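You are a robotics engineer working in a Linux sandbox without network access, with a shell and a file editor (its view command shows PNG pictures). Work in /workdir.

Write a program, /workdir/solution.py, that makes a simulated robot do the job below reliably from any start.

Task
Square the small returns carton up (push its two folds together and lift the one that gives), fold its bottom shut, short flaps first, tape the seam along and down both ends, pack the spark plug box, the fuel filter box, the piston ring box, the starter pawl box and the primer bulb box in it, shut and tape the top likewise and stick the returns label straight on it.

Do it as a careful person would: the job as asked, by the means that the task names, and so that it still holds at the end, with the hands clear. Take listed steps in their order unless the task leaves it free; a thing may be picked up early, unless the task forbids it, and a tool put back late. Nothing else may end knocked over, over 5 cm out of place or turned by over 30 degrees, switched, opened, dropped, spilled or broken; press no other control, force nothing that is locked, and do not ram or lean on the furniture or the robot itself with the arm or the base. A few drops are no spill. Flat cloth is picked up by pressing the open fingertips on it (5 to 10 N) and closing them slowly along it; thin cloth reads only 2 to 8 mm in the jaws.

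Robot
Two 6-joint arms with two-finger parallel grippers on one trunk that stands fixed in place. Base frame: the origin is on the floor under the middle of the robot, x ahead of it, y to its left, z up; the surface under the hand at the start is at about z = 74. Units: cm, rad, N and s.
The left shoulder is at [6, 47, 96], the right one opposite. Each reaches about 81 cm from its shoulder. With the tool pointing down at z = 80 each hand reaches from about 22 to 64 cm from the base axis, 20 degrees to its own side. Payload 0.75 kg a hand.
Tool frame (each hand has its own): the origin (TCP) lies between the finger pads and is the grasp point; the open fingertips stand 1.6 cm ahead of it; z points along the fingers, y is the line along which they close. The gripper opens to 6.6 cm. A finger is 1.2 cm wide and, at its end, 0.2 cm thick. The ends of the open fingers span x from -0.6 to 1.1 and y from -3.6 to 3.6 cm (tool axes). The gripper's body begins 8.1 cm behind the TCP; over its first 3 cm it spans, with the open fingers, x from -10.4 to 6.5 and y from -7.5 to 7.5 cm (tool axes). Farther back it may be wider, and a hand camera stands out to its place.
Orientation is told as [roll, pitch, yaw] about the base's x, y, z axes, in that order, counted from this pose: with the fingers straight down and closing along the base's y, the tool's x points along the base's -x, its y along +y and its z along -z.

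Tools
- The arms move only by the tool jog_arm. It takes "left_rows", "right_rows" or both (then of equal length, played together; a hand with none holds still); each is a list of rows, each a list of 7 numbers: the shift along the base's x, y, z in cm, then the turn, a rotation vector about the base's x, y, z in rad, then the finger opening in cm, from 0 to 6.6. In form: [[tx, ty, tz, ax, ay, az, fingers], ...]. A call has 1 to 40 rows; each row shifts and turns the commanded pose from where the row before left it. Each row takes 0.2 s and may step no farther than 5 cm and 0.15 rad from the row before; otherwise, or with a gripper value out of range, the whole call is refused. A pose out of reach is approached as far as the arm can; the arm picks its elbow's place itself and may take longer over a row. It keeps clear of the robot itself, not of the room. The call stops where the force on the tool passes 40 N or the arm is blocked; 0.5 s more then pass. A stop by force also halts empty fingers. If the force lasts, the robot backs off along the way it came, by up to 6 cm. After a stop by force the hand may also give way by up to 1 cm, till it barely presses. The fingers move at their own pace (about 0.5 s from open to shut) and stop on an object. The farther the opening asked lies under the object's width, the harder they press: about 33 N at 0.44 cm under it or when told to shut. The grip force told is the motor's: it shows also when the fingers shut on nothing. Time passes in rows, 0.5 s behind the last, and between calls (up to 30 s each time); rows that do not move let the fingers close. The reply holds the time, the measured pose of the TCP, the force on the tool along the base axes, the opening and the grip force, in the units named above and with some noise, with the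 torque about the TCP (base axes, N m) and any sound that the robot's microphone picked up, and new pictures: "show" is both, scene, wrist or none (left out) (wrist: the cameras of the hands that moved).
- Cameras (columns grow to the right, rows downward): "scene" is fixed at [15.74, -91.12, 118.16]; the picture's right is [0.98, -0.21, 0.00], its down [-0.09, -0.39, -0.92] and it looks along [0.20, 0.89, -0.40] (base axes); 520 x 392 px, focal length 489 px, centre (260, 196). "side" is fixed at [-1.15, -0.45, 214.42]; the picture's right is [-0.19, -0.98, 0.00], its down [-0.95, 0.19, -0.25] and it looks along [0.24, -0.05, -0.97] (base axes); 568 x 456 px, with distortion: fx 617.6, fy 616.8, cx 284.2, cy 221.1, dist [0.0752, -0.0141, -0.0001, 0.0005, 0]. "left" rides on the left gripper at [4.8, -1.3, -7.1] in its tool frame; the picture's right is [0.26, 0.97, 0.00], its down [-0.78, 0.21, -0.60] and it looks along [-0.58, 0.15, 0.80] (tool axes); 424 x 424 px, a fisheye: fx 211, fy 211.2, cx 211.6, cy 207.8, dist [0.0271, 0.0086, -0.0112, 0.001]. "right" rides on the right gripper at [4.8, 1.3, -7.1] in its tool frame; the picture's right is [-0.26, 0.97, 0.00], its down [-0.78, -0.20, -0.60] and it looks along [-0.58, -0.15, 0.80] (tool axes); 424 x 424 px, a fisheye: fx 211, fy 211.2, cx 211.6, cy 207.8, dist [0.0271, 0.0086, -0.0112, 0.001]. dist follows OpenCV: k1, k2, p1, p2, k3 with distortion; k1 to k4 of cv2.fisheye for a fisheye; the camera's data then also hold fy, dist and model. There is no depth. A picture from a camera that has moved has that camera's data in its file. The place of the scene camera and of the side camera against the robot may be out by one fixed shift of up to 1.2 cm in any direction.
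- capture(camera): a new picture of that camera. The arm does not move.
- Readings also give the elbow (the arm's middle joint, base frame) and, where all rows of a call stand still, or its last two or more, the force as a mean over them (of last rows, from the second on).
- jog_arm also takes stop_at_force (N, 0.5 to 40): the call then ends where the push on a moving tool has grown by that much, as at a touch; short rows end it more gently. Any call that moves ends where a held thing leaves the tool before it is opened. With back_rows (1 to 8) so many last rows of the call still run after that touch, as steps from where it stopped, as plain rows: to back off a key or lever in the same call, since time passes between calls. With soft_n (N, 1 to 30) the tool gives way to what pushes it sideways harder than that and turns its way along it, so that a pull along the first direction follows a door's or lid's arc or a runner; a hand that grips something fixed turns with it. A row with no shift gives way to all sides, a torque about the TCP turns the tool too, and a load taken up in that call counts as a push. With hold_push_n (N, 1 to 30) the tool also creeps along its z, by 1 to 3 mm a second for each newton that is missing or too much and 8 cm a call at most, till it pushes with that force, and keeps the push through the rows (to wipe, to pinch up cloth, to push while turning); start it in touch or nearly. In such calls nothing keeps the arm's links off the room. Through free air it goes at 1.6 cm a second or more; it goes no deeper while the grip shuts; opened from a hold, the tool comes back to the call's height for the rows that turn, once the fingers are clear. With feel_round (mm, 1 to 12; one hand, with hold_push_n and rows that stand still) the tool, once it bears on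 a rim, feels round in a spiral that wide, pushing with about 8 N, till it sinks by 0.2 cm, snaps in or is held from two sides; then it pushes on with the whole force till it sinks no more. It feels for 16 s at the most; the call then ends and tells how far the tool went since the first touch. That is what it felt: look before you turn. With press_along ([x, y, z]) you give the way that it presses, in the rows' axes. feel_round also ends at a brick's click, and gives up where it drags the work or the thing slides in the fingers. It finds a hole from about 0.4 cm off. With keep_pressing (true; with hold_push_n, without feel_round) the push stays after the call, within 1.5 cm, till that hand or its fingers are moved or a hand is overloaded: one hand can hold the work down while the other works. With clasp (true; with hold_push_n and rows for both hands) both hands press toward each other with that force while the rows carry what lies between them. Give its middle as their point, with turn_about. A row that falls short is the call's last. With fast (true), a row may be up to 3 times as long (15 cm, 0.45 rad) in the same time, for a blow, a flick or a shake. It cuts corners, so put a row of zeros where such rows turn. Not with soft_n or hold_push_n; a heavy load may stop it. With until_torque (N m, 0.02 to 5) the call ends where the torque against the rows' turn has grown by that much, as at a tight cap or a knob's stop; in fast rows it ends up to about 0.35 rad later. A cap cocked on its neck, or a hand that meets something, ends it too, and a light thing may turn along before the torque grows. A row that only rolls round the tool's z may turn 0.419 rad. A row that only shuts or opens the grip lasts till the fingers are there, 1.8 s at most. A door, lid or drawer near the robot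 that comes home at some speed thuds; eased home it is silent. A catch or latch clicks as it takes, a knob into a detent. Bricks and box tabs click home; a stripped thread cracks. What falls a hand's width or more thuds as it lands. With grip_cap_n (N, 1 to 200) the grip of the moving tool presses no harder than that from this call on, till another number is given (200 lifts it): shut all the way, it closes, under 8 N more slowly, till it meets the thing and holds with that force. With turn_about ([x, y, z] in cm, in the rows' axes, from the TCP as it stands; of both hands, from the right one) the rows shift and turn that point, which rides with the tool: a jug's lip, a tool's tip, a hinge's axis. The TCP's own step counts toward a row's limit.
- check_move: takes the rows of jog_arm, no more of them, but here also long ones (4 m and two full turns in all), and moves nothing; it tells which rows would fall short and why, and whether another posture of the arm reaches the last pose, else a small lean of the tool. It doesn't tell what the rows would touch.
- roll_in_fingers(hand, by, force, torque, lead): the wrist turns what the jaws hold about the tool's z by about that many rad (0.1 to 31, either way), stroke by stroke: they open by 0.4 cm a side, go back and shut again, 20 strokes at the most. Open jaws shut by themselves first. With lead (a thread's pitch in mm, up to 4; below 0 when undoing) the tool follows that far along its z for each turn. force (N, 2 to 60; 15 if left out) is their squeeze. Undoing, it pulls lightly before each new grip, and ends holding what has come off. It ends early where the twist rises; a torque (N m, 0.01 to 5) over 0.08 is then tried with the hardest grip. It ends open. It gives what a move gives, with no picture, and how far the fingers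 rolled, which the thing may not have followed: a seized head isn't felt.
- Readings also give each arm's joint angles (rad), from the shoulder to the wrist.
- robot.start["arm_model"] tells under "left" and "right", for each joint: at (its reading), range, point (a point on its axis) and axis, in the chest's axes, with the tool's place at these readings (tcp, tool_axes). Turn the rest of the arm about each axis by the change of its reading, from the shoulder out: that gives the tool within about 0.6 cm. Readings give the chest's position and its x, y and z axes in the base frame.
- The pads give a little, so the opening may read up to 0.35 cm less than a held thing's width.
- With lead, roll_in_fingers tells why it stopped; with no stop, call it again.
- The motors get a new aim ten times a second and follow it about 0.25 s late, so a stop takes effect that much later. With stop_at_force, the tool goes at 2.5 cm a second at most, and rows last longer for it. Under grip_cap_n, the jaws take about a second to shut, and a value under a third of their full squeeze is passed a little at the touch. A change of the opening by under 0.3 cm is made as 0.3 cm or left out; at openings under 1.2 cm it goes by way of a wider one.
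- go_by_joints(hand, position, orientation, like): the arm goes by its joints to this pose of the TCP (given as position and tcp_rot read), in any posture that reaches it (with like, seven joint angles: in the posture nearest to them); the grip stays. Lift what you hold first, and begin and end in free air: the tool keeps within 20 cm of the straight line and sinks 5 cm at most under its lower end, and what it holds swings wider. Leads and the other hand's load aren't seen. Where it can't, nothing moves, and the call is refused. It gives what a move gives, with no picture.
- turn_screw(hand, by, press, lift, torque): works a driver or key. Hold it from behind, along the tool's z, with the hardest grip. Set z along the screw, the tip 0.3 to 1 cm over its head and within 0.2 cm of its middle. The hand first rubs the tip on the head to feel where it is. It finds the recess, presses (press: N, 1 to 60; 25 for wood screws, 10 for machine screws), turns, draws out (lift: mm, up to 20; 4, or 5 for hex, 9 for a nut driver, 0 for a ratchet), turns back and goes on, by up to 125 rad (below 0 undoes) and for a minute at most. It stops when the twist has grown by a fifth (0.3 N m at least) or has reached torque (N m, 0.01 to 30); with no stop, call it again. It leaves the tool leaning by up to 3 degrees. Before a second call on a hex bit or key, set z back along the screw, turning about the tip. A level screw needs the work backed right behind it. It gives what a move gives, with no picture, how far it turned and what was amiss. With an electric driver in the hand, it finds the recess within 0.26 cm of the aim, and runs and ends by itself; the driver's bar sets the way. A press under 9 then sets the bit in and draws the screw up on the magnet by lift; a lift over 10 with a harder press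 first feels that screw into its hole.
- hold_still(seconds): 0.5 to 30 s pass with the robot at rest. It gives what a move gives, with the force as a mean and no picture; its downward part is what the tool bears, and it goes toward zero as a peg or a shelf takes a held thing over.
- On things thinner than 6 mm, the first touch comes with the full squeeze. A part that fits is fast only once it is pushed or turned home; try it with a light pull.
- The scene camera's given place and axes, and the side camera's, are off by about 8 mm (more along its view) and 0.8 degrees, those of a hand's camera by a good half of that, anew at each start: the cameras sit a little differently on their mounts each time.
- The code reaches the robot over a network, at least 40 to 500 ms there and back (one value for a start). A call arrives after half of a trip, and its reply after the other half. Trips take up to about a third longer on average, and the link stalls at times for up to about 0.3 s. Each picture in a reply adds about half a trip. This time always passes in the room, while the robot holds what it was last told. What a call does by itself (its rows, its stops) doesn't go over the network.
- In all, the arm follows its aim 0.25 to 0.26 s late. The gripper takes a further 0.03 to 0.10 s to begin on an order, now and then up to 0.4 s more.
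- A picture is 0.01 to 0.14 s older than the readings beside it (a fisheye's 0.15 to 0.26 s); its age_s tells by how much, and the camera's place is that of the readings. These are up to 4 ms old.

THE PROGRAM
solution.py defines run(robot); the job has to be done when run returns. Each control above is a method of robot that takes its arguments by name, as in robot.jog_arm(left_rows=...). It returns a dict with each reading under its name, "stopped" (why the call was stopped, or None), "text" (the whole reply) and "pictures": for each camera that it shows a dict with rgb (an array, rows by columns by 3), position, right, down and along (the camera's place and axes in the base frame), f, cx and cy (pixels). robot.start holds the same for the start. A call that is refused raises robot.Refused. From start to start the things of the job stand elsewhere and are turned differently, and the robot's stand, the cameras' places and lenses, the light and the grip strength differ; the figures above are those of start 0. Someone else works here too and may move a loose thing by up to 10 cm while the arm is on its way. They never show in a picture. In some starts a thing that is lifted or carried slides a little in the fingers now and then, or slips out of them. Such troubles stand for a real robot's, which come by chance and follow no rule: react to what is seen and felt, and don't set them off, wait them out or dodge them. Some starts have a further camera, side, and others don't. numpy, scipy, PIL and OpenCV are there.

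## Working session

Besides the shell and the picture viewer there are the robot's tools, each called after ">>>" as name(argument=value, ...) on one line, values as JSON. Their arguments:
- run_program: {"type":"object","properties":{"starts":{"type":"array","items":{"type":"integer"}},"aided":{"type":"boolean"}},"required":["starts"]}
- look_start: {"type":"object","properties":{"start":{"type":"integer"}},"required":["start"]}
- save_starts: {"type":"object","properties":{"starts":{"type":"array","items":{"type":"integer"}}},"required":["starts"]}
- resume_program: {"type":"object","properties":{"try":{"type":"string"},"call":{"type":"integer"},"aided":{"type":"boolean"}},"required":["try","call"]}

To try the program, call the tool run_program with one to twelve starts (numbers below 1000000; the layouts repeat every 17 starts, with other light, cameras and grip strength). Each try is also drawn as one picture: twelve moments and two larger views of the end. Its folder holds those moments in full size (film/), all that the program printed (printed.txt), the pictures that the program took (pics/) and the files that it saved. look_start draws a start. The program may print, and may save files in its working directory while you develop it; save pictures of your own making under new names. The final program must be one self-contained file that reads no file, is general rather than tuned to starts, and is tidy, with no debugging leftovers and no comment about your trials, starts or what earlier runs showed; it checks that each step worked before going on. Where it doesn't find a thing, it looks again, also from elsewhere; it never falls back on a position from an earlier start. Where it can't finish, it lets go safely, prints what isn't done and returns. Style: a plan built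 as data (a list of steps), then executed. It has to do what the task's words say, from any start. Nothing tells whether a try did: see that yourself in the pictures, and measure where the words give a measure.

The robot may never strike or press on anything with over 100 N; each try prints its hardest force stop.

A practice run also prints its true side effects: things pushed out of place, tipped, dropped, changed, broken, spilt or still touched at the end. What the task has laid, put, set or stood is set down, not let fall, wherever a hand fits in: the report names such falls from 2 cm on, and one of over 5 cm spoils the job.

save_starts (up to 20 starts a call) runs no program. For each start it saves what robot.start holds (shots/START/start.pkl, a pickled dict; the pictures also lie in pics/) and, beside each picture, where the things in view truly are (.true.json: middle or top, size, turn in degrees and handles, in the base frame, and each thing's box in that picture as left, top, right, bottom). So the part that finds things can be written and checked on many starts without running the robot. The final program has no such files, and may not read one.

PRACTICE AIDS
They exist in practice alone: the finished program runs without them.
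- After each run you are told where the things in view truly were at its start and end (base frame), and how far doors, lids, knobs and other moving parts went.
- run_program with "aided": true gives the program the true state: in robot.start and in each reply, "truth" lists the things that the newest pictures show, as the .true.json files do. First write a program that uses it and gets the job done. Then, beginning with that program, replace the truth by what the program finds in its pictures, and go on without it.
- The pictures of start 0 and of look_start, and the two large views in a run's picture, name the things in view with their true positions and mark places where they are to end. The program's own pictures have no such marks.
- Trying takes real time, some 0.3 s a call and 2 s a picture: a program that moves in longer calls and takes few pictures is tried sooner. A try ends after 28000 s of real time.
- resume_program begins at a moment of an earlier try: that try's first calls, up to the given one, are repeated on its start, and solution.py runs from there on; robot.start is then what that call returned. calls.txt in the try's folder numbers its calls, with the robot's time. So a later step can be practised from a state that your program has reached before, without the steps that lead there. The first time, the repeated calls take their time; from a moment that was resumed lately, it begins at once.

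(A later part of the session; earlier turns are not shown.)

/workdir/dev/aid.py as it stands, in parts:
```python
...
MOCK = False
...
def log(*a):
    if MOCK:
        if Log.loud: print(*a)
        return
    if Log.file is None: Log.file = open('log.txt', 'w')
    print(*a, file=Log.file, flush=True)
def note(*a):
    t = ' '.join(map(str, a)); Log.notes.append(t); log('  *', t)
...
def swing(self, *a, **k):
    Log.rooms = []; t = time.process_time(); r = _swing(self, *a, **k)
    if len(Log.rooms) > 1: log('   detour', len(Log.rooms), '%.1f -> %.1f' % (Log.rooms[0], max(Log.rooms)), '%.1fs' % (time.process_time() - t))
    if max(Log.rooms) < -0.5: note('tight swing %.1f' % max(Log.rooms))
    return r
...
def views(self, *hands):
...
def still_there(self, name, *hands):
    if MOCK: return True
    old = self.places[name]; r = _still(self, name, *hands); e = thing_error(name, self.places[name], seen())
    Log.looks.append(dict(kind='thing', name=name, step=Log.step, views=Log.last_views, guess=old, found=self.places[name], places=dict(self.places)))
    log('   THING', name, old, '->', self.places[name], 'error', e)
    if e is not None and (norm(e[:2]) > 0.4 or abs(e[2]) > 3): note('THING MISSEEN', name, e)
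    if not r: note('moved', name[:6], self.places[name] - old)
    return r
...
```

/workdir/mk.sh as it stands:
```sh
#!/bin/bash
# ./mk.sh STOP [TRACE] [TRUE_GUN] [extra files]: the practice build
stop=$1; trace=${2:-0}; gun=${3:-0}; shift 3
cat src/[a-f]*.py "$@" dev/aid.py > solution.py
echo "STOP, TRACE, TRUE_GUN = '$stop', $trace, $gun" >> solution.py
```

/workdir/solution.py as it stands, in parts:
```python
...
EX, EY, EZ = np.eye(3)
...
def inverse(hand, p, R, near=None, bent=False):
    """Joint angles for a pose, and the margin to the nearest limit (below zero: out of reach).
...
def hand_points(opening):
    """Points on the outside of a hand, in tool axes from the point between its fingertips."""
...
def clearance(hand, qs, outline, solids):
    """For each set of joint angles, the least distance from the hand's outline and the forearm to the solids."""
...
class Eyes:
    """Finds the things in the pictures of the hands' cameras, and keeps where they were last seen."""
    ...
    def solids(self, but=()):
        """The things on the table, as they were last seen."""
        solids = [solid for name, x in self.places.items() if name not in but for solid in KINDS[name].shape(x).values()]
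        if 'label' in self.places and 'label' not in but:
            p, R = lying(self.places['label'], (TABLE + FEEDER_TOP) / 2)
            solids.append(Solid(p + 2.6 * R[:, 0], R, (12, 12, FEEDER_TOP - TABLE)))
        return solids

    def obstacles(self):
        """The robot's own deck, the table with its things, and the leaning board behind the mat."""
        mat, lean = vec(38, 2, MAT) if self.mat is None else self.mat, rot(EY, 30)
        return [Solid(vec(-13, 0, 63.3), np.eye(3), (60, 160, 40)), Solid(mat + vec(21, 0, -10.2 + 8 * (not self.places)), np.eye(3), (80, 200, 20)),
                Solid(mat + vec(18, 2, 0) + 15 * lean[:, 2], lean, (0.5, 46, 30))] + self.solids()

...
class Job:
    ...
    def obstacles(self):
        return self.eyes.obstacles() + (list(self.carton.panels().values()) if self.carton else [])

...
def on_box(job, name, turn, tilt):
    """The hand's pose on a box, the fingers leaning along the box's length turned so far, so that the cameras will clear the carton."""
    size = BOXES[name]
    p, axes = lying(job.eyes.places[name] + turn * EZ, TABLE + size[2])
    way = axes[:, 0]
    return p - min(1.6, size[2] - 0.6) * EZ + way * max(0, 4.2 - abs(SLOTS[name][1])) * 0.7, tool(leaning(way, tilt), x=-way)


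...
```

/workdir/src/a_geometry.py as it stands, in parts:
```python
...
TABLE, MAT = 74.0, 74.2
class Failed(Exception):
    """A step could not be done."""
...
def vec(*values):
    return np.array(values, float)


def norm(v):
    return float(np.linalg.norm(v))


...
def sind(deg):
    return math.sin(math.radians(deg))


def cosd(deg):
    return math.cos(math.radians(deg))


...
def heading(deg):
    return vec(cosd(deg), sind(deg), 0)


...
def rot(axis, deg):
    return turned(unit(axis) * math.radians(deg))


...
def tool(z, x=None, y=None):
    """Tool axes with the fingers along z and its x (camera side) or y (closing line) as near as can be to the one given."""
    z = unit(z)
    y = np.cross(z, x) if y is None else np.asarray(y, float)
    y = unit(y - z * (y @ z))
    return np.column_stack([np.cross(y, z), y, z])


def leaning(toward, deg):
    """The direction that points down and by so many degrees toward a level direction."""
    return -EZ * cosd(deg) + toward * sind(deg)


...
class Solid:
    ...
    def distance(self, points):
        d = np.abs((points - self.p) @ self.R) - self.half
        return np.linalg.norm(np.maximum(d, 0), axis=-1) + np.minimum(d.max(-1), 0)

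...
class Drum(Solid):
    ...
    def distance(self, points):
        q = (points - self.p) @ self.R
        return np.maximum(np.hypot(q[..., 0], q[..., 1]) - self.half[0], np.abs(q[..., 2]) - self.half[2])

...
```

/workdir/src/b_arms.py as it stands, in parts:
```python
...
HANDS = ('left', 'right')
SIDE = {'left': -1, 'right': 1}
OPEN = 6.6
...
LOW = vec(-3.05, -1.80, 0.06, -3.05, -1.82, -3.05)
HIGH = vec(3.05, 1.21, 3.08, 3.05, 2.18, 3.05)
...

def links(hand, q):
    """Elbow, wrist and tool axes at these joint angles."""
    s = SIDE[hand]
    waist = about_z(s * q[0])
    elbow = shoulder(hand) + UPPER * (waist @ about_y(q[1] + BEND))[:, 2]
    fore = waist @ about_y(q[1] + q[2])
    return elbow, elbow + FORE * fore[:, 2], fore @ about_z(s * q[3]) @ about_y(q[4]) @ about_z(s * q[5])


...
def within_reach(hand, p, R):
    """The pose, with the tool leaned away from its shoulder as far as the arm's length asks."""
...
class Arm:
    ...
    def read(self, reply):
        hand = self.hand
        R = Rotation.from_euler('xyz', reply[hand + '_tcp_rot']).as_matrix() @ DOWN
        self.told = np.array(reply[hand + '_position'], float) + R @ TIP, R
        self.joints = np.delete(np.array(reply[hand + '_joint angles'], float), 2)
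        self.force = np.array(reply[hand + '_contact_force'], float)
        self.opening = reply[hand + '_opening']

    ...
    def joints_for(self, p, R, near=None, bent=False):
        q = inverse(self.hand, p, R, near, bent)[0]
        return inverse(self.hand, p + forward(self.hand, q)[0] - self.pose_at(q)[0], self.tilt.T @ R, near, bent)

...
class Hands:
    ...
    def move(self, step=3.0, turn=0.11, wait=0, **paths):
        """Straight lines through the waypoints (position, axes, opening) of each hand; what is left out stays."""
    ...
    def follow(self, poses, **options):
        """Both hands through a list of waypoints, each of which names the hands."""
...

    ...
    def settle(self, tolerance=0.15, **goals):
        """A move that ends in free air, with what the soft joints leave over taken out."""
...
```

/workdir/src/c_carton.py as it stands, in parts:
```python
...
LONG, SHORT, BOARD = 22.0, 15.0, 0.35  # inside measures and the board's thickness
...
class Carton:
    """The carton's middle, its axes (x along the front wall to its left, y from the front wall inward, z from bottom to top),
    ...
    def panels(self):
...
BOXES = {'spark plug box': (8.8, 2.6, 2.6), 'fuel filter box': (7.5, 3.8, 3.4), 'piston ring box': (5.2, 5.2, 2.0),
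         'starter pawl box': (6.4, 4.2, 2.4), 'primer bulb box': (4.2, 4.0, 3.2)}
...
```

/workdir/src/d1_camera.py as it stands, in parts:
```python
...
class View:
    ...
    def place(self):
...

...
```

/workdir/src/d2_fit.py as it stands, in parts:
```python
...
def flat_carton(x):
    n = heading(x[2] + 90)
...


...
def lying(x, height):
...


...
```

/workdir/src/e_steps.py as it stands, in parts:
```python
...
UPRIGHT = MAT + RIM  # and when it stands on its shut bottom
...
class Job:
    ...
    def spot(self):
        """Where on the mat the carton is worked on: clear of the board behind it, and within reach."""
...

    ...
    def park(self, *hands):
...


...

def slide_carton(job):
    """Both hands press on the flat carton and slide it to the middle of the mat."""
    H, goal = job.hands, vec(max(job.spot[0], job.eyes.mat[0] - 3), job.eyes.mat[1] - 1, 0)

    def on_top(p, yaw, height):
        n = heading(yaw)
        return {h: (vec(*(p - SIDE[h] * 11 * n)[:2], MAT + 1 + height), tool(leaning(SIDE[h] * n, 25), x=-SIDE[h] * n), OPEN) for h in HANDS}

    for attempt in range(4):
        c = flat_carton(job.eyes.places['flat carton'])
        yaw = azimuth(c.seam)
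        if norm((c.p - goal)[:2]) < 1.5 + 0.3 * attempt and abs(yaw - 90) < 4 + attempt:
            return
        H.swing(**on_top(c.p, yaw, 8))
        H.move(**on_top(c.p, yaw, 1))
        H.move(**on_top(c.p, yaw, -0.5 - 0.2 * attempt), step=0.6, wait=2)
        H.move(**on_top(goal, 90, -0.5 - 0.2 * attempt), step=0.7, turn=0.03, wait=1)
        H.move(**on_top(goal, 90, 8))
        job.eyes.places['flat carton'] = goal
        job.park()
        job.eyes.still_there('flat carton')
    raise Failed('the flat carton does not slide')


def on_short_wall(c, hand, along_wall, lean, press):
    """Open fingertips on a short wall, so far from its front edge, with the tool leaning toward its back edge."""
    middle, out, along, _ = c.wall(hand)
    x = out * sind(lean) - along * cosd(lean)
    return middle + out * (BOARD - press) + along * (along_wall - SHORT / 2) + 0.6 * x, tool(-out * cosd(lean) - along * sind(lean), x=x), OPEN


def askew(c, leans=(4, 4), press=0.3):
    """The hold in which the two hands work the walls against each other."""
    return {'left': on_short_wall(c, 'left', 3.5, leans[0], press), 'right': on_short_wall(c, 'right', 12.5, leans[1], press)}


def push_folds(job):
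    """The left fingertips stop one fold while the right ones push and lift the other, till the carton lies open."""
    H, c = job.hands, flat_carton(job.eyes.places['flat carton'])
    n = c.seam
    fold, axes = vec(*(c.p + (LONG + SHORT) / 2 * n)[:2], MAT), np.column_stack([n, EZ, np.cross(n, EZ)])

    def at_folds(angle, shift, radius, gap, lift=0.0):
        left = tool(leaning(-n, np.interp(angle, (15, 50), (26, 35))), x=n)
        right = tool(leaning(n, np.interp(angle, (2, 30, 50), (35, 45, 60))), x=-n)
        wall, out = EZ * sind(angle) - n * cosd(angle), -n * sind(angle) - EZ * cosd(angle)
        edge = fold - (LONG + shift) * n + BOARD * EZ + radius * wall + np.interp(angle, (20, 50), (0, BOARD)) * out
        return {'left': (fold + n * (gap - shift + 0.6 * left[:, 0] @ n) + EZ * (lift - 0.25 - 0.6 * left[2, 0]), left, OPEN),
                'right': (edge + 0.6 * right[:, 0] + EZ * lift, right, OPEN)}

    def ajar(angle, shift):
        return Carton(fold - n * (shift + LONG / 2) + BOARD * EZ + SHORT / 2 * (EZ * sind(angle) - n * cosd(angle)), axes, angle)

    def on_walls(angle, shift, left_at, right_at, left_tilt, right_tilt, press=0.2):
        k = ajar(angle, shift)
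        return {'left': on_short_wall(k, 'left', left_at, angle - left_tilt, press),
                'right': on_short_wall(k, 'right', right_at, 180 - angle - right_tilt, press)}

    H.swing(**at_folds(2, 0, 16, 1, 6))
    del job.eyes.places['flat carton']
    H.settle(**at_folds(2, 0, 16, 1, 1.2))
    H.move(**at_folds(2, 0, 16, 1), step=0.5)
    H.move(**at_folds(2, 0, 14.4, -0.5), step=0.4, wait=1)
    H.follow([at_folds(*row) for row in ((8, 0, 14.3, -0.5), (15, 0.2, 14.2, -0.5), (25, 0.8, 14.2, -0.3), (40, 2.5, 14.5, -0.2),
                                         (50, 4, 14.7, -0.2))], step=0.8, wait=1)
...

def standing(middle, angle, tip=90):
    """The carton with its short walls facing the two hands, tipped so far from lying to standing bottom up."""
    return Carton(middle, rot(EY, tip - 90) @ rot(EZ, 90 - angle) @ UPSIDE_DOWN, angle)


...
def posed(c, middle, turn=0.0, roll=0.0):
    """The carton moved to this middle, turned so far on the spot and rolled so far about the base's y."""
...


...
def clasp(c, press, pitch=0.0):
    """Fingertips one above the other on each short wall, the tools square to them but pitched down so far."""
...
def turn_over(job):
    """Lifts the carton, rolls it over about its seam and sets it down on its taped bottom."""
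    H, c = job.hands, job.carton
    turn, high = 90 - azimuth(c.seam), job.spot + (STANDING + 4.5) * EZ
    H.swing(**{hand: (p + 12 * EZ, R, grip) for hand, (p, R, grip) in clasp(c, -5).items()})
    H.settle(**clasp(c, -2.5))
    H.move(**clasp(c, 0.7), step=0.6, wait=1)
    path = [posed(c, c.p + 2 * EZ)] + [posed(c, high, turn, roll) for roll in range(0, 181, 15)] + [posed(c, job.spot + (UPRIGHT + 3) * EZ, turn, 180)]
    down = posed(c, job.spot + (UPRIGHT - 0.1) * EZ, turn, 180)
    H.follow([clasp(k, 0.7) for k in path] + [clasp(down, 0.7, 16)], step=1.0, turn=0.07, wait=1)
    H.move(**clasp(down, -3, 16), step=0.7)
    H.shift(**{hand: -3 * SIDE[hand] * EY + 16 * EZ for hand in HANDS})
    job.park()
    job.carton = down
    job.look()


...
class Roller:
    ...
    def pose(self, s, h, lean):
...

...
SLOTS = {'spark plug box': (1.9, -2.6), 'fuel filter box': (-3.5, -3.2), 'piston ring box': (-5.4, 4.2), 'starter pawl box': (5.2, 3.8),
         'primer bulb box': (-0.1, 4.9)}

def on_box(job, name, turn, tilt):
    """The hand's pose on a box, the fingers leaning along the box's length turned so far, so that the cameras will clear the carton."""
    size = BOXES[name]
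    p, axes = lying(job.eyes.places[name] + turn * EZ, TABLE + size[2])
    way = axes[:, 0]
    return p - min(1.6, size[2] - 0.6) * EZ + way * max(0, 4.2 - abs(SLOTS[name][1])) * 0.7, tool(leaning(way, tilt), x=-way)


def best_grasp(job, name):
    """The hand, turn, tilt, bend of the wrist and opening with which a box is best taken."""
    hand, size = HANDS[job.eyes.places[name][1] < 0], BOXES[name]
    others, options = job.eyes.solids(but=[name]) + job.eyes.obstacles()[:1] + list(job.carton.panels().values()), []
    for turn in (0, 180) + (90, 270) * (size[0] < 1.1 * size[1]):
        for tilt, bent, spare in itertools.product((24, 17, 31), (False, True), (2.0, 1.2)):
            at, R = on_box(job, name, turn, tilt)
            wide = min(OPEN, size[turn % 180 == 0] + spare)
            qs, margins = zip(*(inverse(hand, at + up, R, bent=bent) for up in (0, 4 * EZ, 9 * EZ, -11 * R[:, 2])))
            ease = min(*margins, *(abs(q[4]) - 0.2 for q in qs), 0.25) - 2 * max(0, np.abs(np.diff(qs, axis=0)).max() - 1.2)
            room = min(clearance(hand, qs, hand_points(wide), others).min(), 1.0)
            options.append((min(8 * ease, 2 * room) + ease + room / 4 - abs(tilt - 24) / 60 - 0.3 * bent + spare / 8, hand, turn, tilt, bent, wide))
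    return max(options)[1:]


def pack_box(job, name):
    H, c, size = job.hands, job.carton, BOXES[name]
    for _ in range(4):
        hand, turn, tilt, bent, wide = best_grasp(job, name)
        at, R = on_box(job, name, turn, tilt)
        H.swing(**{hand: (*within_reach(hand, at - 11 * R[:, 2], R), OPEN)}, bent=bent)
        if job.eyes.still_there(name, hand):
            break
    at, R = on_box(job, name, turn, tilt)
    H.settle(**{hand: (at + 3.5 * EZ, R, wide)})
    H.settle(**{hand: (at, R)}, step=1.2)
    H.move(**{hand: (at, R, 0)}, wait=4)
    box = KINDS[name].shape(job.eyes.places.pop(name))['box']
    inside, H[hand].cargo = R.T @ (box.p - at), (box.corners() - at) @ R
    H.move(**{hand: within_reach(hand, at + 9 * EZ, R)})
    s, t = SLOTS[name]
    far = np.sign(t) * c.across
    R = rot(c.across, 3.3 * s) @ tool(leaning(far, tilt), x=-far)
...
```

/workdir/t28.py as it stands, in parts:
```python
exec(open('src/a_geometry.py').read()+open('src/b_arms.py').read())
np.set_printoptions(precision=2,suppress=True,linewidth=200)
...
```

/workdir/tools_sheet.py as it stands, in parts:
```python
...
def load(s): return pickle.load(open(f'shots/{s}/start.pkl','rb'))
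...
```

```bash
cd /workdir && sed -i 's/HANDS\[job.eyes.places\[name\]\[1\] < 0\]/hand_for(job.eyes.places[name])/; s/size\[turn % 180 == 0\]/size[0 if turn % 180 else 1]/' src/e_steps.py && python - <<'E'
s=open('src/b_arms.py').read()
s=s.replace('''def links(hand, q):''','''def hand_for(place):
    return 'left' if place[1] > 0 else 'right'


def links(hand, q):''')
open('src/b_arms.py','w').write(s)
E
cat > dry.sh <<'E'
for l in ${@:-1 2 3 4 5 6 7 8 9 10 11}; do echo $l; done | xargs -P 2 -I{} sh -c 'echo "{}: $(python mock.py {} 2>&1 | tail -4 | sed -E "s/[a-z0-9]+\[lim1\.[0-9]\] //g")"'
E
./mk.sh none 0 0; sh dry.sh
```

```text
2: open[prime-0.4] over[spark-0.1; prime-0.2] END label2 #415 t1087
1: open[spark-0.8; prime1.0] stand[spark0.3] over[spark-0.1; prime-0.7] spark p[label1.2] fuel fi[lim-0.3] END label2 #416 t1102
3: open[prime0.6] square[lim1.4; plat0.3] over[prime-0.7] spark p[lim-0.0] starter[plat-0.0] END label2 #419 t1100
4: open[fuel 0.9; prime0.7] over[prime-0.7] END label2 #415 t1092
5: over[pisto0.8] starter[lim1.1; prime0.8] END label2 #415 t1103
6: open[fuel 0.5; pisto0.9] stand[fuel 0.9] over[fuel -0.3; pisto0.9] END label2 #416 t1115
7: slide[tape 0.3] open[prime0.7] square[lim1.4; plat0.6; board0.6] over[label1.0; prime0.1] spark p[lim0.3; label1.0] END label2 #420 t1111
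8: fuel fi[label1.2] piston [start1.1] END label2 #417 t1115
9: open[fuel 1.2; prime-0.7] over[spark0.8; fuel -0.6; prime0.1] END label2 #415 t1092
10: open[prime-0.1] over[label0.1; spark1.4; pisto1.4] spark p[lim1.0; label0.2; fuel 0.8] END label2 #416 t1100
11: open[prime0.6] over[spark0.7; fuel -0.1; pisto0.6; prime1.3] fuel fi[label1.4] primer [tape 1.1] END label2 #415 t1094
```

```bash
cd /workdir && python mock.py 1 v | sed -n '/== spark/,/== fuel/p' | cut -c1-170; python mock.py 3 v | sed -n '/== spread/,/== spark/p;/== piston/,/== starter/p' | cut -c1-170
```

```text
== spark plug box: call 215 t595
#216 t603 jog l[37.9 49.5 85.9] e[-0. -0.  0.] r4 F[0 0 0] o6.60  
WARN left [36.4 49.4 83.7] margin -0.07 [-0.1  0.3  1.8 -0.   1.4  3.1] [-0.1  0.3  1.9 -0.   1.3  3.1]
WARN left [34.9 49.3 81.5] margin -0.07 [-0.1  0.3  1.9 -0.   1.3  3.1] [-0.1  0.3  2.  -0.   1.2  3.1]
WARN left [33.4 49.3 79.3] margin -0.08 [-0.1  0.3  2.  -0.   1.2  3.1] [-0.1  0.4  2.1 -0.   1.1  3.1]
#217 t604 jog l[33.4 49.2 79.3] e[-0. -0. -0.] r4 F[0 0 0] o5.80  
WARN left [33.4 49.3 78.1] margin -0.08 [-0.1  0.4  2.1 -0.   1.1  3.1] [-0.1  0.4  2.1 -0.   1.1  3.1]
WARN left [33.4 49.3 77. ] margin -0.08 [-0.1  0.4  2.1 -0.   1.1  3.1] [-0.1  0.4  2.1 -0.   1.1  3.1]
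WARN left [33.4 49.3 75.8] margin -0.08 [-0.1  0.4  2.1 -0.   1.1  3.1] [-0.1  0.5  2.1 -0.   1.   3.1]
#218 t605 jog l[33.4 49.2 75.8] e[ 0. -0. -0.] r4 F[0 0 0] o5.80  
WARN left [33.4 49.3 75.8] margin -0.08 [-0.1  0.5  2.1 -0.   1.   3.1] [-0.1  0.5  2.1 -0.   1.   3.1]
#219 t607 jog l[33.4 49.2 75.8] e[ 0. -0. -0.] r4 F[0 0 0] o3.80  
WARN left [33.4 49.3 78.8] margin -0.08 [-0.1  0.5  2.1 -0.   1.   3.1] [-0.1  0.4  2.1 -0.   1.1  3.1]
WARN left [33.4 49.3 81.8] margin -0.07 [-0.1  0.4  2.1 -0.   1.1  3.1] [-0.1  0.3  2.  -0.   1.2  3.1]
WARN left [33.4 49.3 84.8] margin -0.07 [-0.1  0.3  2.  -0.   1.2  3.1] [-0.1  0.2  2.  -0.   1.3  3.1]
#220 t608 jog l[33.4 49.2 84.8] e[ 0. -0. -0.] r4 F[0 0 0] o3.80  
#221 t616 jog l[45.1 11.7 99.7] e[-0. -0.  0.] r2 F[0 0 0] o3.80  
#222 t619 jog l[42.   4.2 97. ] e[0. 0. 0.] r2 F[0 0 0] o3.80  
   detour 2 -2.8 -> 1.9 0.2s
#223 t620 jog l[39.8  0.8 88.9] e[-0.  0.  0.] r0 F[0 0 0] o3.80  
#224 t623 jog l[37.5 -2.5 77.4] e[-0.  0. -0.] r0 F[0 0 0] o3.80  
#225 t624 jog l[37.5 -2.5 77.4] e[-0.  0. -0.] r0 F[0 0 0] o4.70  
#226 t627 jog l[42.   4.2 97. ] e[ 0. -0.  0.] r0 F[0 0 0] o4.70  
#227 t631 jog l[ 28.7  21.9 105.9] e[ 0.  0. -0.] r0 F[0 0 0] o6.60  
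== fuel filter box: call 227 t631
== spread: call 204 t575
#205 t580 jog l[29.3 35.  85.1] e[-0.  0.  0.] r3 F[0 0 0] o6.60  
WARN left [27.9 35.6 82.9] margin -0.05 [ 0.5  0.2  2.1  0.   1.3 -3.1] [ 0.5  0.2  2.2  0.   1.2 -3.1]
WARN left [26.5 36.2 80.7] margin -0.05 [ 0.5  0.2  2.2  0.   1.2 -3.1] [ 0.5  0.2  2.2  0.   1.1 -3.1]
WARN left [25.2 36.7 78.5] margin -0.05 [ 0.5  0.2  2.2  0.   1.1 -3.1] [ 0.5  0.3  2.3  0.   1.  -3.1]
#206 t581 jog l[25.2 36.8 78.5] e[ 0.  0. -0.] r3 F[0 0 0] o4.60  
WARN left [25.2 36.7 77.3] margin -0.05 [ 0.5  0.3  2.3  0.   1.  -3.1] [ 0.5  0.3  2.3  0.   1.  -3.1]
WARN left [25.2 36.7 76.2] margin -0.05 [ 0.5  0.3  2.3  0.   1.  -3.1] [ 0.5  0.3  2.3  0.   0.9 -3.1]
WARN left [25.2 36.7 75. ] margin -0.05 [ 0.5  0.3  2.3  0.   0.9 -3.1] [ 0.5  0.4  2.3  0.   0.9 -3.1]
#207 t582 jog l[25.2 36.7 75. ] e[ 0.  0. -0.] r3 F[0 0 0] o4.60  
WARN left [25.2 36.7 75. ] margin -0.05 [ 0.5  0.4  2.3  0.   0.9 -3.1] [ 0.5  0.4  2.3  0.   0.9 -3.1]
#208 t584 jog l[25.2 36.7 75. ] e[ 0.  0. -0.] r3 F[0 0 0] o2.60  
WARN left [25.2 36.7 78. ] margin -0.05 [ 0.5  0.4  2.3  0.   0.9 -3.1] [ 0.5  0.3  2.3  0.   1.  -3.1]
WARN left [25.2 36.7 81. ] margin -0.05 [ 0.5  0.3  2.3  0.   1.  -3.1] [ 0.5  0.2  2.3  0.   1.1 -3.1]
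WARN left [25.2 36.7 84. ] margin -0.04 [ 0.5  0.2  2.3  0.   1.1 -3.1] [ 0.5  0.1  2.3  0.   1.2 -3.1]
#209 t585 jog l[25.2 36.7 84. ] e[ 0. -0. -0.] r3 F[0 0 0] o2.60  
#210 t588 jog l[39.   4.5 96.2] e[ 0. -0. -0.] r2 F[0 0 0] o2.60  
   detour 2 -2.3 -> 0.4 0.1s
#211 t590 jog l[35.4  3.3 88. ] e[ 0. -0. -0.] r0 F[0 0 0] o2.60  
#212 t593 jog l[31.8  2.2 76.3] e[ 0. -0. -0.] r0 F[0 0 0] o2.60  
#213 t594 jog l[31.8  2.2 76.3] e[ 0. -0. -0.] r0 F[0 0 0] o3.50  
#214 t597 jog l[39.   4.5 96.2] e[ 0. -0. -0.] r0 F[0 0 0] o3.50  
#215 t600 jog l[ 25.7  21.8 105.9] e[ 0. -0.  0.] r0 F[0 0 0] o6.60  
== spark plug box: call 215 t600
== piston ring box: call 237 t653
#238 t658 jog r[ 23.1 -26.6  85.3] e[-0. -0.  0.] r0 F[0 0 0] o6.60  
#239 t660 jog r[ 23.6 -29.8  78.3] e[ 0.  0. -0.] r0 F[0 0 0] o6.20  
#240 t661 jog r[ 23.7 -29.8  74.8] e[ 0.  0. -0.] r0 F[0 0 0] o6.20  
#241 t662 jog r[ 23.7 -29.8  74.8] e[ 0.  0. -0.] r0 F[0 0 0] o4.20  
#242 t663 jog r[ 23.7 -29.7  83.8] e[ 0.  0. -0.] r0 F[0 0 0] o4.20  
#243 t668 jog r[34.9  2.1 96.6] e[0. 0. 0.] r0 F[0 0 0] o4.20  
   detour 2 -3.2 -> -0.3 0.1s
#244 t670 jog r[35.8  5.6 88.4] e[ 0. -0.  0.] r0 F[0 0 0] o4.20  
#245 t673 jog r[36.7  9.2 76.6] e[0. 0. 0.] r0 F[0 0 0] o4.20  
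#246 t674 jog r[36.7  9.2 76.6] e[0. 0. 0.] r0 F[0 0 0] o5.10  
#247 t677 jog r[34.9  2.1 96.6] e[0. 0. 0.] r0 F[0 0 0] o5.10  
#248 t679 jog r[ 25.7 -16.9 105.9] e[ 0.  0. -0.] r0 F[0 0 0] o6.60  
== starter pawl box: call 248 t679
```

```bash
cd /workdir && cat > t31.py <<'E'
from solution import *
import pickle
class J: pass
for l,name in ((1,'fuel filter box'),(3,'spark plug box'),(3,'starter pawl box')):
    mat,places=pickle.load(open('view/layouts.pkl','rb'))[l]; del places['flat carton']
    job=J(); job.eyes=Eyes(None); job.eyes.mat=mat; job.eyes.places=places
    hand=hand_for(places[name])
    for turn in (0,180):
      for bent in (False,True):
        at,R=on_box(job,name,turn,24)
        qs,m=zip(*(inverse(hand,at+up,R,bent=bent) for up in (0,4*EZ,9*EZ,-11*R[:,2])))
        print(l,name,turn,bent,qs[0],np.round(m,2).tolist(),[round(clearance(hand,qs,hand_points(5),[s]).min(),1) for s in job.eyes.solids(but=[name])+job.eyes.obstacles()[:1]])
E
python t31.py
```

```text
1 fuel filter box 0 False [-0.1  0.2  2.7  3.   0.1 -3. ] [0.01, 0.44, 0.49, 0.37] [np.float64(12.6), np.float64(63.1), np.float64(81.2), np.float64(64.7), np.float64(71.2), np.float64(64.6), np.float64(66.3), np.float64(77.2), np.float64(12.3), np.float64(14.6), np.float64(8.2)]
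1 fuel filter box 0 True [-0.1  0.2  2.7 -0.1 -0.1  0.1] [0.43, 0.11, -0.04, -0.04] [np.float64(12.6), np.float64(63.1), np.float64(81.2), np.float64(64.7), np.float64(71.2), np.float64(64.6), np.float64(66.3), np.float64(77.2), np.float64(12.3), np.float64(14.6), np.float64(8.2)]
1 fuel filter box 180 False [-0.1  0.5  2.1 -0.   1.   3.1] [-0.08, -0.07, -0.07, -0.07] [np.float64(10.2), np.float64(63.6), np.float64(81.7), np.float64(64.3), np.float64(70.3), np.float64(62.3), np.float64(63.9), np.float64(73.4), np.float64(6.4), np.float64(8.7), np.float64(13.8)]
1 fuel filter box 180 True [-0.1  0.5  2.1  3.1 -1.  -0. ] [-0.08, -0.08, -0.08, -0.08] [np.float64(10.2), np.float64(63.6), np.float64(81.7), np.float64(64.3), np.float64(70.3), np.float64(62.3), np.float64(63.9), np.float64(73.4), np.float64(6.4), np.float64(8.7), np.float64(13.8)]
3 spark plug box 0 False [ 0.5  0.4  2.3  0.   0.9 -3.1] [-0.05, -0.05, -0.04, -0.05] [np.float64(2.7), np.float64(68.7), np.float64(53.9), np.float64(48.0), np.float64(56.7), np.float64(48.0), np.float64(49.7), np.float64(60.0), np.float64(8.1), np.float64(10.4), np.float64(6.1)]
3 spark plug box 0 True [ 0.5  0.4  2.3 -3.1 -0.9  0. ] [-0.06, -0.06, -0.06, -0.07] [np.float64(2.7), np.float64(68.7), np.float64(53.9), np.float64(48.0), np.float64(56.7), np.float64(48.0), np.float64(49.7), np.float64(60.0), np.float64(8.1), np.float64(10.4), np.float64(6.1)]
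3 spark plug box 180 False [ 0.5  0.2  2.8 -2.9  0.3  3.1] [-0.02, 0.27, 0.32, 0.21] [np.float64(4.3), np.float64(71.8), np.float64(56.1), np.float64(50.7), np.float64(60.2), np.float64(54.9), np.float64(56.5), np.float64(67.7), np.float64(13.4), np.float64(15.3), np.float64(0.6)]
3 spark plug box 180 True [ 0.5  0.2  2.8  0.2 -0.3 -0.1] [0.26, 0.27, 0.07, 0.07] [np.float64(4.3), np.float64(71.8), np.float64(56.1), np.float64(50.7), np.float64(60.2), np.float64(54.9), np.float64(56.5), np.float64(67.7), np.float64(13.4), np.float64(15.3), np.float64(0.6)]
3 starter pawl box 0 False [ 1.   0.4  2.3 -0.4  0.8  2.7] [0.33, 0.39, 0.46, 0.42] [np.float64(51.4), np.float64(58.0), np.float64(14.3), np.float64(2.3), np.float64(5.7), np.float64(15.6), np.float64(17.2), np.float64(31.2), np.float64(55.3), np.float64(54.2), np.float64(-0.6)]
3 starter pawl box 0 True [ 1.   0.4  2.3  2.8 -0.8 -0.4] [0.29, 0.25, 0.22, 0.17] [np.float64(51.4), np.float64(58.0), np.float64(14.3), np.float64(2.3), np.float64(5.7), np.float64(15.6), np.float64(17.2), np.float64(31.2), np.float64(55.3), np.float64(54.2), np.float64(-0.6)]
3 starter pawl box 180 False [ 0.5  0.3  2.6  1.2  0.4 -2.5] [0.46, 0.46, 0.5, 0.49] [np.float64(59.3), np.float64(65.7), np.float64(10.3), np.float64(4.6), np.float64(4.9), np.float64(15.6), np.float64(17.2), np.float64(30.3), np.float64(62.7), np.float64(61.4), np.float64(-0.1)]
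3 starter pawl box 180 True [ 0.5  0.3  2.6 -1.9 -0.4  0.7] [0.46, 0.46, 0.5, 0.49] [np.float64(59.3), np.float64(65.7), np.float64(10.3), np.float64(4.6), np.float64(4.9), np.float64(15.6), np.float64(17.2), np.float64(30.3), np.float64(62.7), np.float64(61.4), np.float64(-0.1)]
```

```bash
cd /workdir && python - <<'E'
s=open('src/e_steps.py').read()
def rep(a,b):
    global s
    assert s.count(a)==1,(a,s.count(a))
    s=s.replace(a,b)
i,j=s.index('def slide_carton(job):'),s.index('def standing(middle')
s=s[:i]+'''def on_short_wall(c, hand, along_wall, lean, press):
    """Open fingertips on a short wall, so far from its front edge, with the tool leaning toward its back edge."""
    middle, out, along, _ = c.wall(hand)
    x = out * sind(lean) - along * cosd(lean)
    return middle + out * (BOARD - press) + along * (along_wall - SHORT / 2) + 0.6 * x, tool(-out * cosd(lean) - along * sind(lean), x=x), OPEN


def askew(c, leans=(4, 4), press=0.3):
    """The hold in which the two hands work the walls against each other."""
    return {'left': on_short_wall(c, 'left', 3.5, leans[0], press), 'right': on_short_wall(c, 'right', 12.5, leans[1], press)}


class Opening:
    """The hands' poses while the flat carton is opened to an angle and its left fold is shifted inward."""

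    def __init__(self, place):
        c = flat_carton(place)
        self.axes, self.fold = c.R, vec(*(c.p + (LONG + SHORT) / 2 * c.seam)[:2], MAT)

    def carton(self, angle, shift):
        n = self.axes[:, 0]
        return Carton(self.fold - n * (shift + LONG / 2) + BOARD * EZ + SHORT / 2 * (EZ * sind(angle) - n * cosd(angle)), self.axes, angle)

    def at_folds(self, angle, shift, radius, gap, lift=0.0):
        n = self.axes[:, 0]
        left = tool(leaning(-n, np.interp(angle, (15, 50), (26, 35))), x=n)
        right = tool(leaning(n, np.interp(angle, (2, 30, 50), (35, 45, 60))), x=-n)
        wall, out = EZ * sind(angle) - n * cosd(angle), -n * sind(angle) - EZ * cosd(angle)
        edge = self.fold - (LONG + shift) * n + BOARD * EZ + radius * wall + np.interp(angle, (20, 50), (0, BOARD)) * out
        return {'left': (self.fold + n * (gap - shift + 0.6 * left[:, 0] @ n) + EZ * (lift - 0.25 - 0.6 * left[2, 0]), left, OPEN),
                'right': (edge + 0.6 * right[:, 0] + EZ * lift, right, OPEN)}

    def on_walls(self, angle, shift, left_at, right_at, left_tilt, right_tilt, press=0.2):
        c = self.carton(angle, shift)
        return {'left': on_short_wall(c, 'left', left_at, angle - left_tilt, press),
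                'right': on_short_wall(c, 'right', right_at, 180 - angle - right_tilt, press)}

    def lifting(self):
        return [self.at_folds(*row) for row in ((8, 0, 14.3, -0.5), (15, 0.2, 14.2, -0.5), (25, 0.8, 14.2, -0.3), (40, 2.5, 14.5, -0.2), (50, 4, 14.7, -0.2))]

    def raising(self):
        return [self.on_walls(*row) for row in ((50, 4, 1, 14.8, 38, 60), (50, 4, 3.5, 14.8, 42, 62), (65, 5.5, 3.5, 14.8, 50, 70),
                                                (80, 7, 3.5, 14.8, 55, 85), (90, 8, 3.5, 12.5, 60, 85), (100, 8, 3.5, 12.5, 64, 76, 0.3))]

    def room(self, solids):
        poses = [self.at_folds(2, 0, 16, 1)] + self.lifting() + self.raising()
        points = np.vstack([p + hand_points(grip) @ R.T for pose in poses for p, R, grip in pose.values()])
        return min(solid.distance(points).min() for solid in solids)


def slide_carton(job):
    """Both hands press on the flat carton and slide it to a place on the mat where they have room beside its folds."""
    H, eyes = job.hands, job.eyes
    middle, solids = vec(max(job.spot[0], eyes.mat[0] - 3), eyes.mat[1] - 0.5, 0), eyes.solids(but=['flat carton'])
    merit = lambda place: min(Opening(place).room(solids), 1.5) - 0.12 * norm((place - middle)[:2])
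    goal = max((middle + (x, y, 0) for x in (-1.5, 0, 1.5, 3) for y in range(-3, 5)), key=merit)

    def on_top(place, height):
        p, n = vec(*place[:2], MAT + 1 + height), heading(place[2] + 90)
        return {hand: (p - SIDE[hand] * 11 * n, tool(leaning(SIDE[hand] * n, 25), x=-SIDE[hand] * n), OPEN) for hand in HANDS}

    for attempt in range(4):
        place = eyes.places['flat carton']
        if norm((place - goal)[:2]) < 3 and abs(place[2]) < 4 + attempt and merit(place) > merit(goal) - 0.4 - 0.4 * attempt:
            return
        H.swing(**on_top(place, 8))
        H.move(**on_top(place, 1))
        H.move(**on_top(place, -0.5 - 0.2 * attempt), step=0.6, wait=2)
        H.move(**on_top(goal, -0.5 - 0.2 * attempt), step=0.7, turn=0.03, wait=1)
        H.move(**on_top(goal, 8))
        eyes.places['flat carton'] = goal
        job.park()
        eyes.still_there('flat carton')
    raise Failed('the flat carton does not slide')


def push_folds(job):
    """The left fingertips stop one fold while the right ones push and lift the other, till the carton lies open."""
    H, opening = job.hands, Opening(job.eyes.places['flat carton'])
    H.swing(**opening.at_folds(2, 0, 16, 1, 6))
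    H.settle(**opening.at_folds(2, 0, 16, 1, 1.2))
    H.move(**opening.at_folds(2, 0, 16, 1), step=0.5)
    H.move(**opening.at_folds(2, 0, 14.4, -0.5), step=0.4, wait=1)
    H.follow(opening.lifting(), step=0.8, wait=1)
    del job.eyes.places['flat carton']
    job.carton = opening.carton(50, 4)
    job.eyes.views()
    H.follow(opening.raising(), step=0.8, wait=1)
    job.carton = opening.carton(100, 8)
    job.eyes.views()


'''+s[j:]
rep("(UPRIGHT + 3) * EZ, turn, 180)]","(UPRIGHT + 5) * EZ, turn, 180)]")
rep("[clasp(down, 0.7, 16)]","[clasp(posed(down, down.p + 2 * EZ), 0.7, 18), clasp(down, 0.7, 26)]")
rep("clasp(down, -3, 16)","clasp(down, -3, 26)")
i,j=s.index('def on_box(job'),s.index("    H.settle(**{hand: (at + 3.5 * EZ, R, wide)})")
s=s[:i]+'''def on_box(job, name, turn, tilt, roll):
    """The hand's pose on a box. The fingers lean along the box, turned so far, so that the cameras will clear the carton."""
    size = BOXES[name]
    p, axes = lying(job.eyes.places[name] + turn * EZ, TABLE + size[2])
    way, depth = axes[:, 0], min(1.6, size[2] - 0.6 - 3 * abs(sind(roll)))
    return p - depth * EZ + way * max(0, 4.2 - abs(SLOTS[name][1])) * 0.7, rot(way, roll) @ tool(leaning(way, tilt), x=-way)


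def best_grasp(job, name):
    """How a box is best taken: the turn, tilt and roll of the hand, the bend of its wrist and its opening."""
    hand, size = hand_for(job.eyes.places[name]), BOXES[name]
    others, options = job.eyes.solids(but=[name]) + job.eyes.obstacles()[:1] + list(job.carton.panels().values()), []
    for side, skew, tilt, roll, bent in itertools.product(range(0, 360, 90 if size[0] < 1.1 * size[1] else 180), (0, -9, 9), (24, 18, 30), (0, -8, 8), (False, True)):
        at, R = on_box(job, name, side + skew, tilt, roll)
        qs, margins = zip(*(job.hands[hand].joints_for(at + up, R, bent=bent) for up in (0, 4 * EZ, 9 * EZ, -11 * R[:, 2])))
        readings = np.array(qs) - job.hands[hand].offset
        ease = min(*margins, (readings - LOW).min(), (HIGH - readings).min(), np.abs(readings[:, 4]).min() - 0.2, 1.3 - np.abs(np.diff(qs, axis=0)).max(), 0.12)
        for spare in (2.0, 1.3) * int(ease > -0.1):
            wide = min(OPEN, size[0 if side % 180 else 1] + spare)
            room = min(clearance(hand, qs, hand_points(wide), others).min(), 1.2)
            odd = abs(skew) / 25 + abs(tilt - 24) / 40 + abs(roll) / 20 + 0.3 * bent - spare / 4
            options.append((12 * ease + room + min(room, 0.4) - odd, (side + skew, tilt, roll), bent, wide))
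    if not options:
        raise Failed('the %s lies out of reach' % name)
    return hand, *max(options)[1:]


def pack_box(job, name):
    H, c, size = job.hands, job.carton, BOXES[name]
    for _ in range(4):
        hand, grasp, bent, wide = best_grasp(job, name)
        at, R = on_box(job, name, *grasp)
        H.swing(**{hand: (*within_reach(hand, at - 11 * R[:, 2], R), OPEN)}, bent=bent)
        if job.eyes.still_there(name, hand):
            break
    (at, R), tilt = on_box(job, name, *grasp), grasp[1]
'''+s[j:]
open('src/e_steps.py','w').write(s)
E
cat >> dev/aid.py <<'E'
_best_grasp = best_grasp
def best_grasp(job, name):
    t = time.process_time(); r = _best_grasp(job, name); log('   grasp', r, '%.1fs' % (time.process_time() - t))
    if MOCK and (r[1][0] % 90 or r[1][1] != 24 or r[1][2] or r[2]): note(*r[1], 'B' * r[2])
    return r
E
./mk.sh none 0 0; sh dry.sh
```

```text
1: open[tape 1.0; spark0.7; prime1.0] stand[spark0.7] over[spark0.5; prime-0.1] spark p[label1.2] fuel fi[189 24 -8 ] primer [0 18 0 ] END label2 #415 t1097
2: open[spark0.9; prime0.6] over[spark0.5; prime-0.1] END label2 #415 t1087
3: open[prime1.1] square[lim1.4; plat0.3] over[prime1.1] spark p[0 24 -8 ] starter[180 24 8 ; plat1.2] END label2 #419 t1098
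4: open[prime1.0] over[prime-0.1] END label2 #415 t1093
5: starter[180 24 -8 ; prime1.3] END label2 #415 t1107
6: open[fuel 0.6] over[fuel -0.3] END label2 #416 t1111
7: slide[tape 0.3] open[prime1.0] square[lim1.4; plat0.6; board0.6] over[label1.0] spark p[0 24 8 ; label1.5] END label2 #420 t1106
8: fuel fi[label1.2] piston [start1.1] starter[180 18 0 ] END label2 #417 t1115
9: open[fuel 1.0; prime0.6] over[fuel 1.0; prime0.1] fuel fi[label1.5] END label2 #415 t1084
10: open[pisto1.1; prime0.5] over[label0.1] spark p[180 30 0 ; lim1.1; label0.2; fuel 0.8] END label2 #416 t1096
11: open[fuel 1.0; prime1.0] over[fuel 1.1; prime1.3] spark p[0 18 8 ] fuel fi[label1.4] END label2 #416 t1105
```

```bash
cd /workdir && python - <<'E'
s=open('src/e_steps.py').read()
def rep(a,b):
    global s
    assert s.count(a)==1,(a,s.count(a))
    s=s.replace(a,b)
rep("in clasp(c, -5).items()","in clasp(c, -5, 12).items()")
rep("H.settle(**clasp(c, -2.5))","H.settle(**clasp(c, -2.5, 12))")
rep("H.move(**clasp(c, 0.7), step=0.6, wait=1)","H.move(**clasp(c, 0.7, 12), step=0.6, wait=1)")
open('src/e_steps.py','w').write(s)
E
./mk.sh none 0 0; sh dry.sh 1 2 6 10; ./mk.sh back1 1 0
```

```text
1: open[tape 1.0; spark0.7; prime1.0] stand[spark0.7] over[prime1.3] spark p[label1.2] fuel fi[189 24 -8 ] primer [0 18 0 ] END label2 #415 t1097
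2: open[spark0.9; prime0.6] over[prime1.3] END label2 #415 t1087
10: open[pisto1.1; prime0.5] over[label0.1] spark p[180 30 0 ; lim1.1; label0.2; fuel 0.8] END label2 #416 t1096
6: open[fuel 0.6] over[fuel 1.1] END label2 #416 t1110
```

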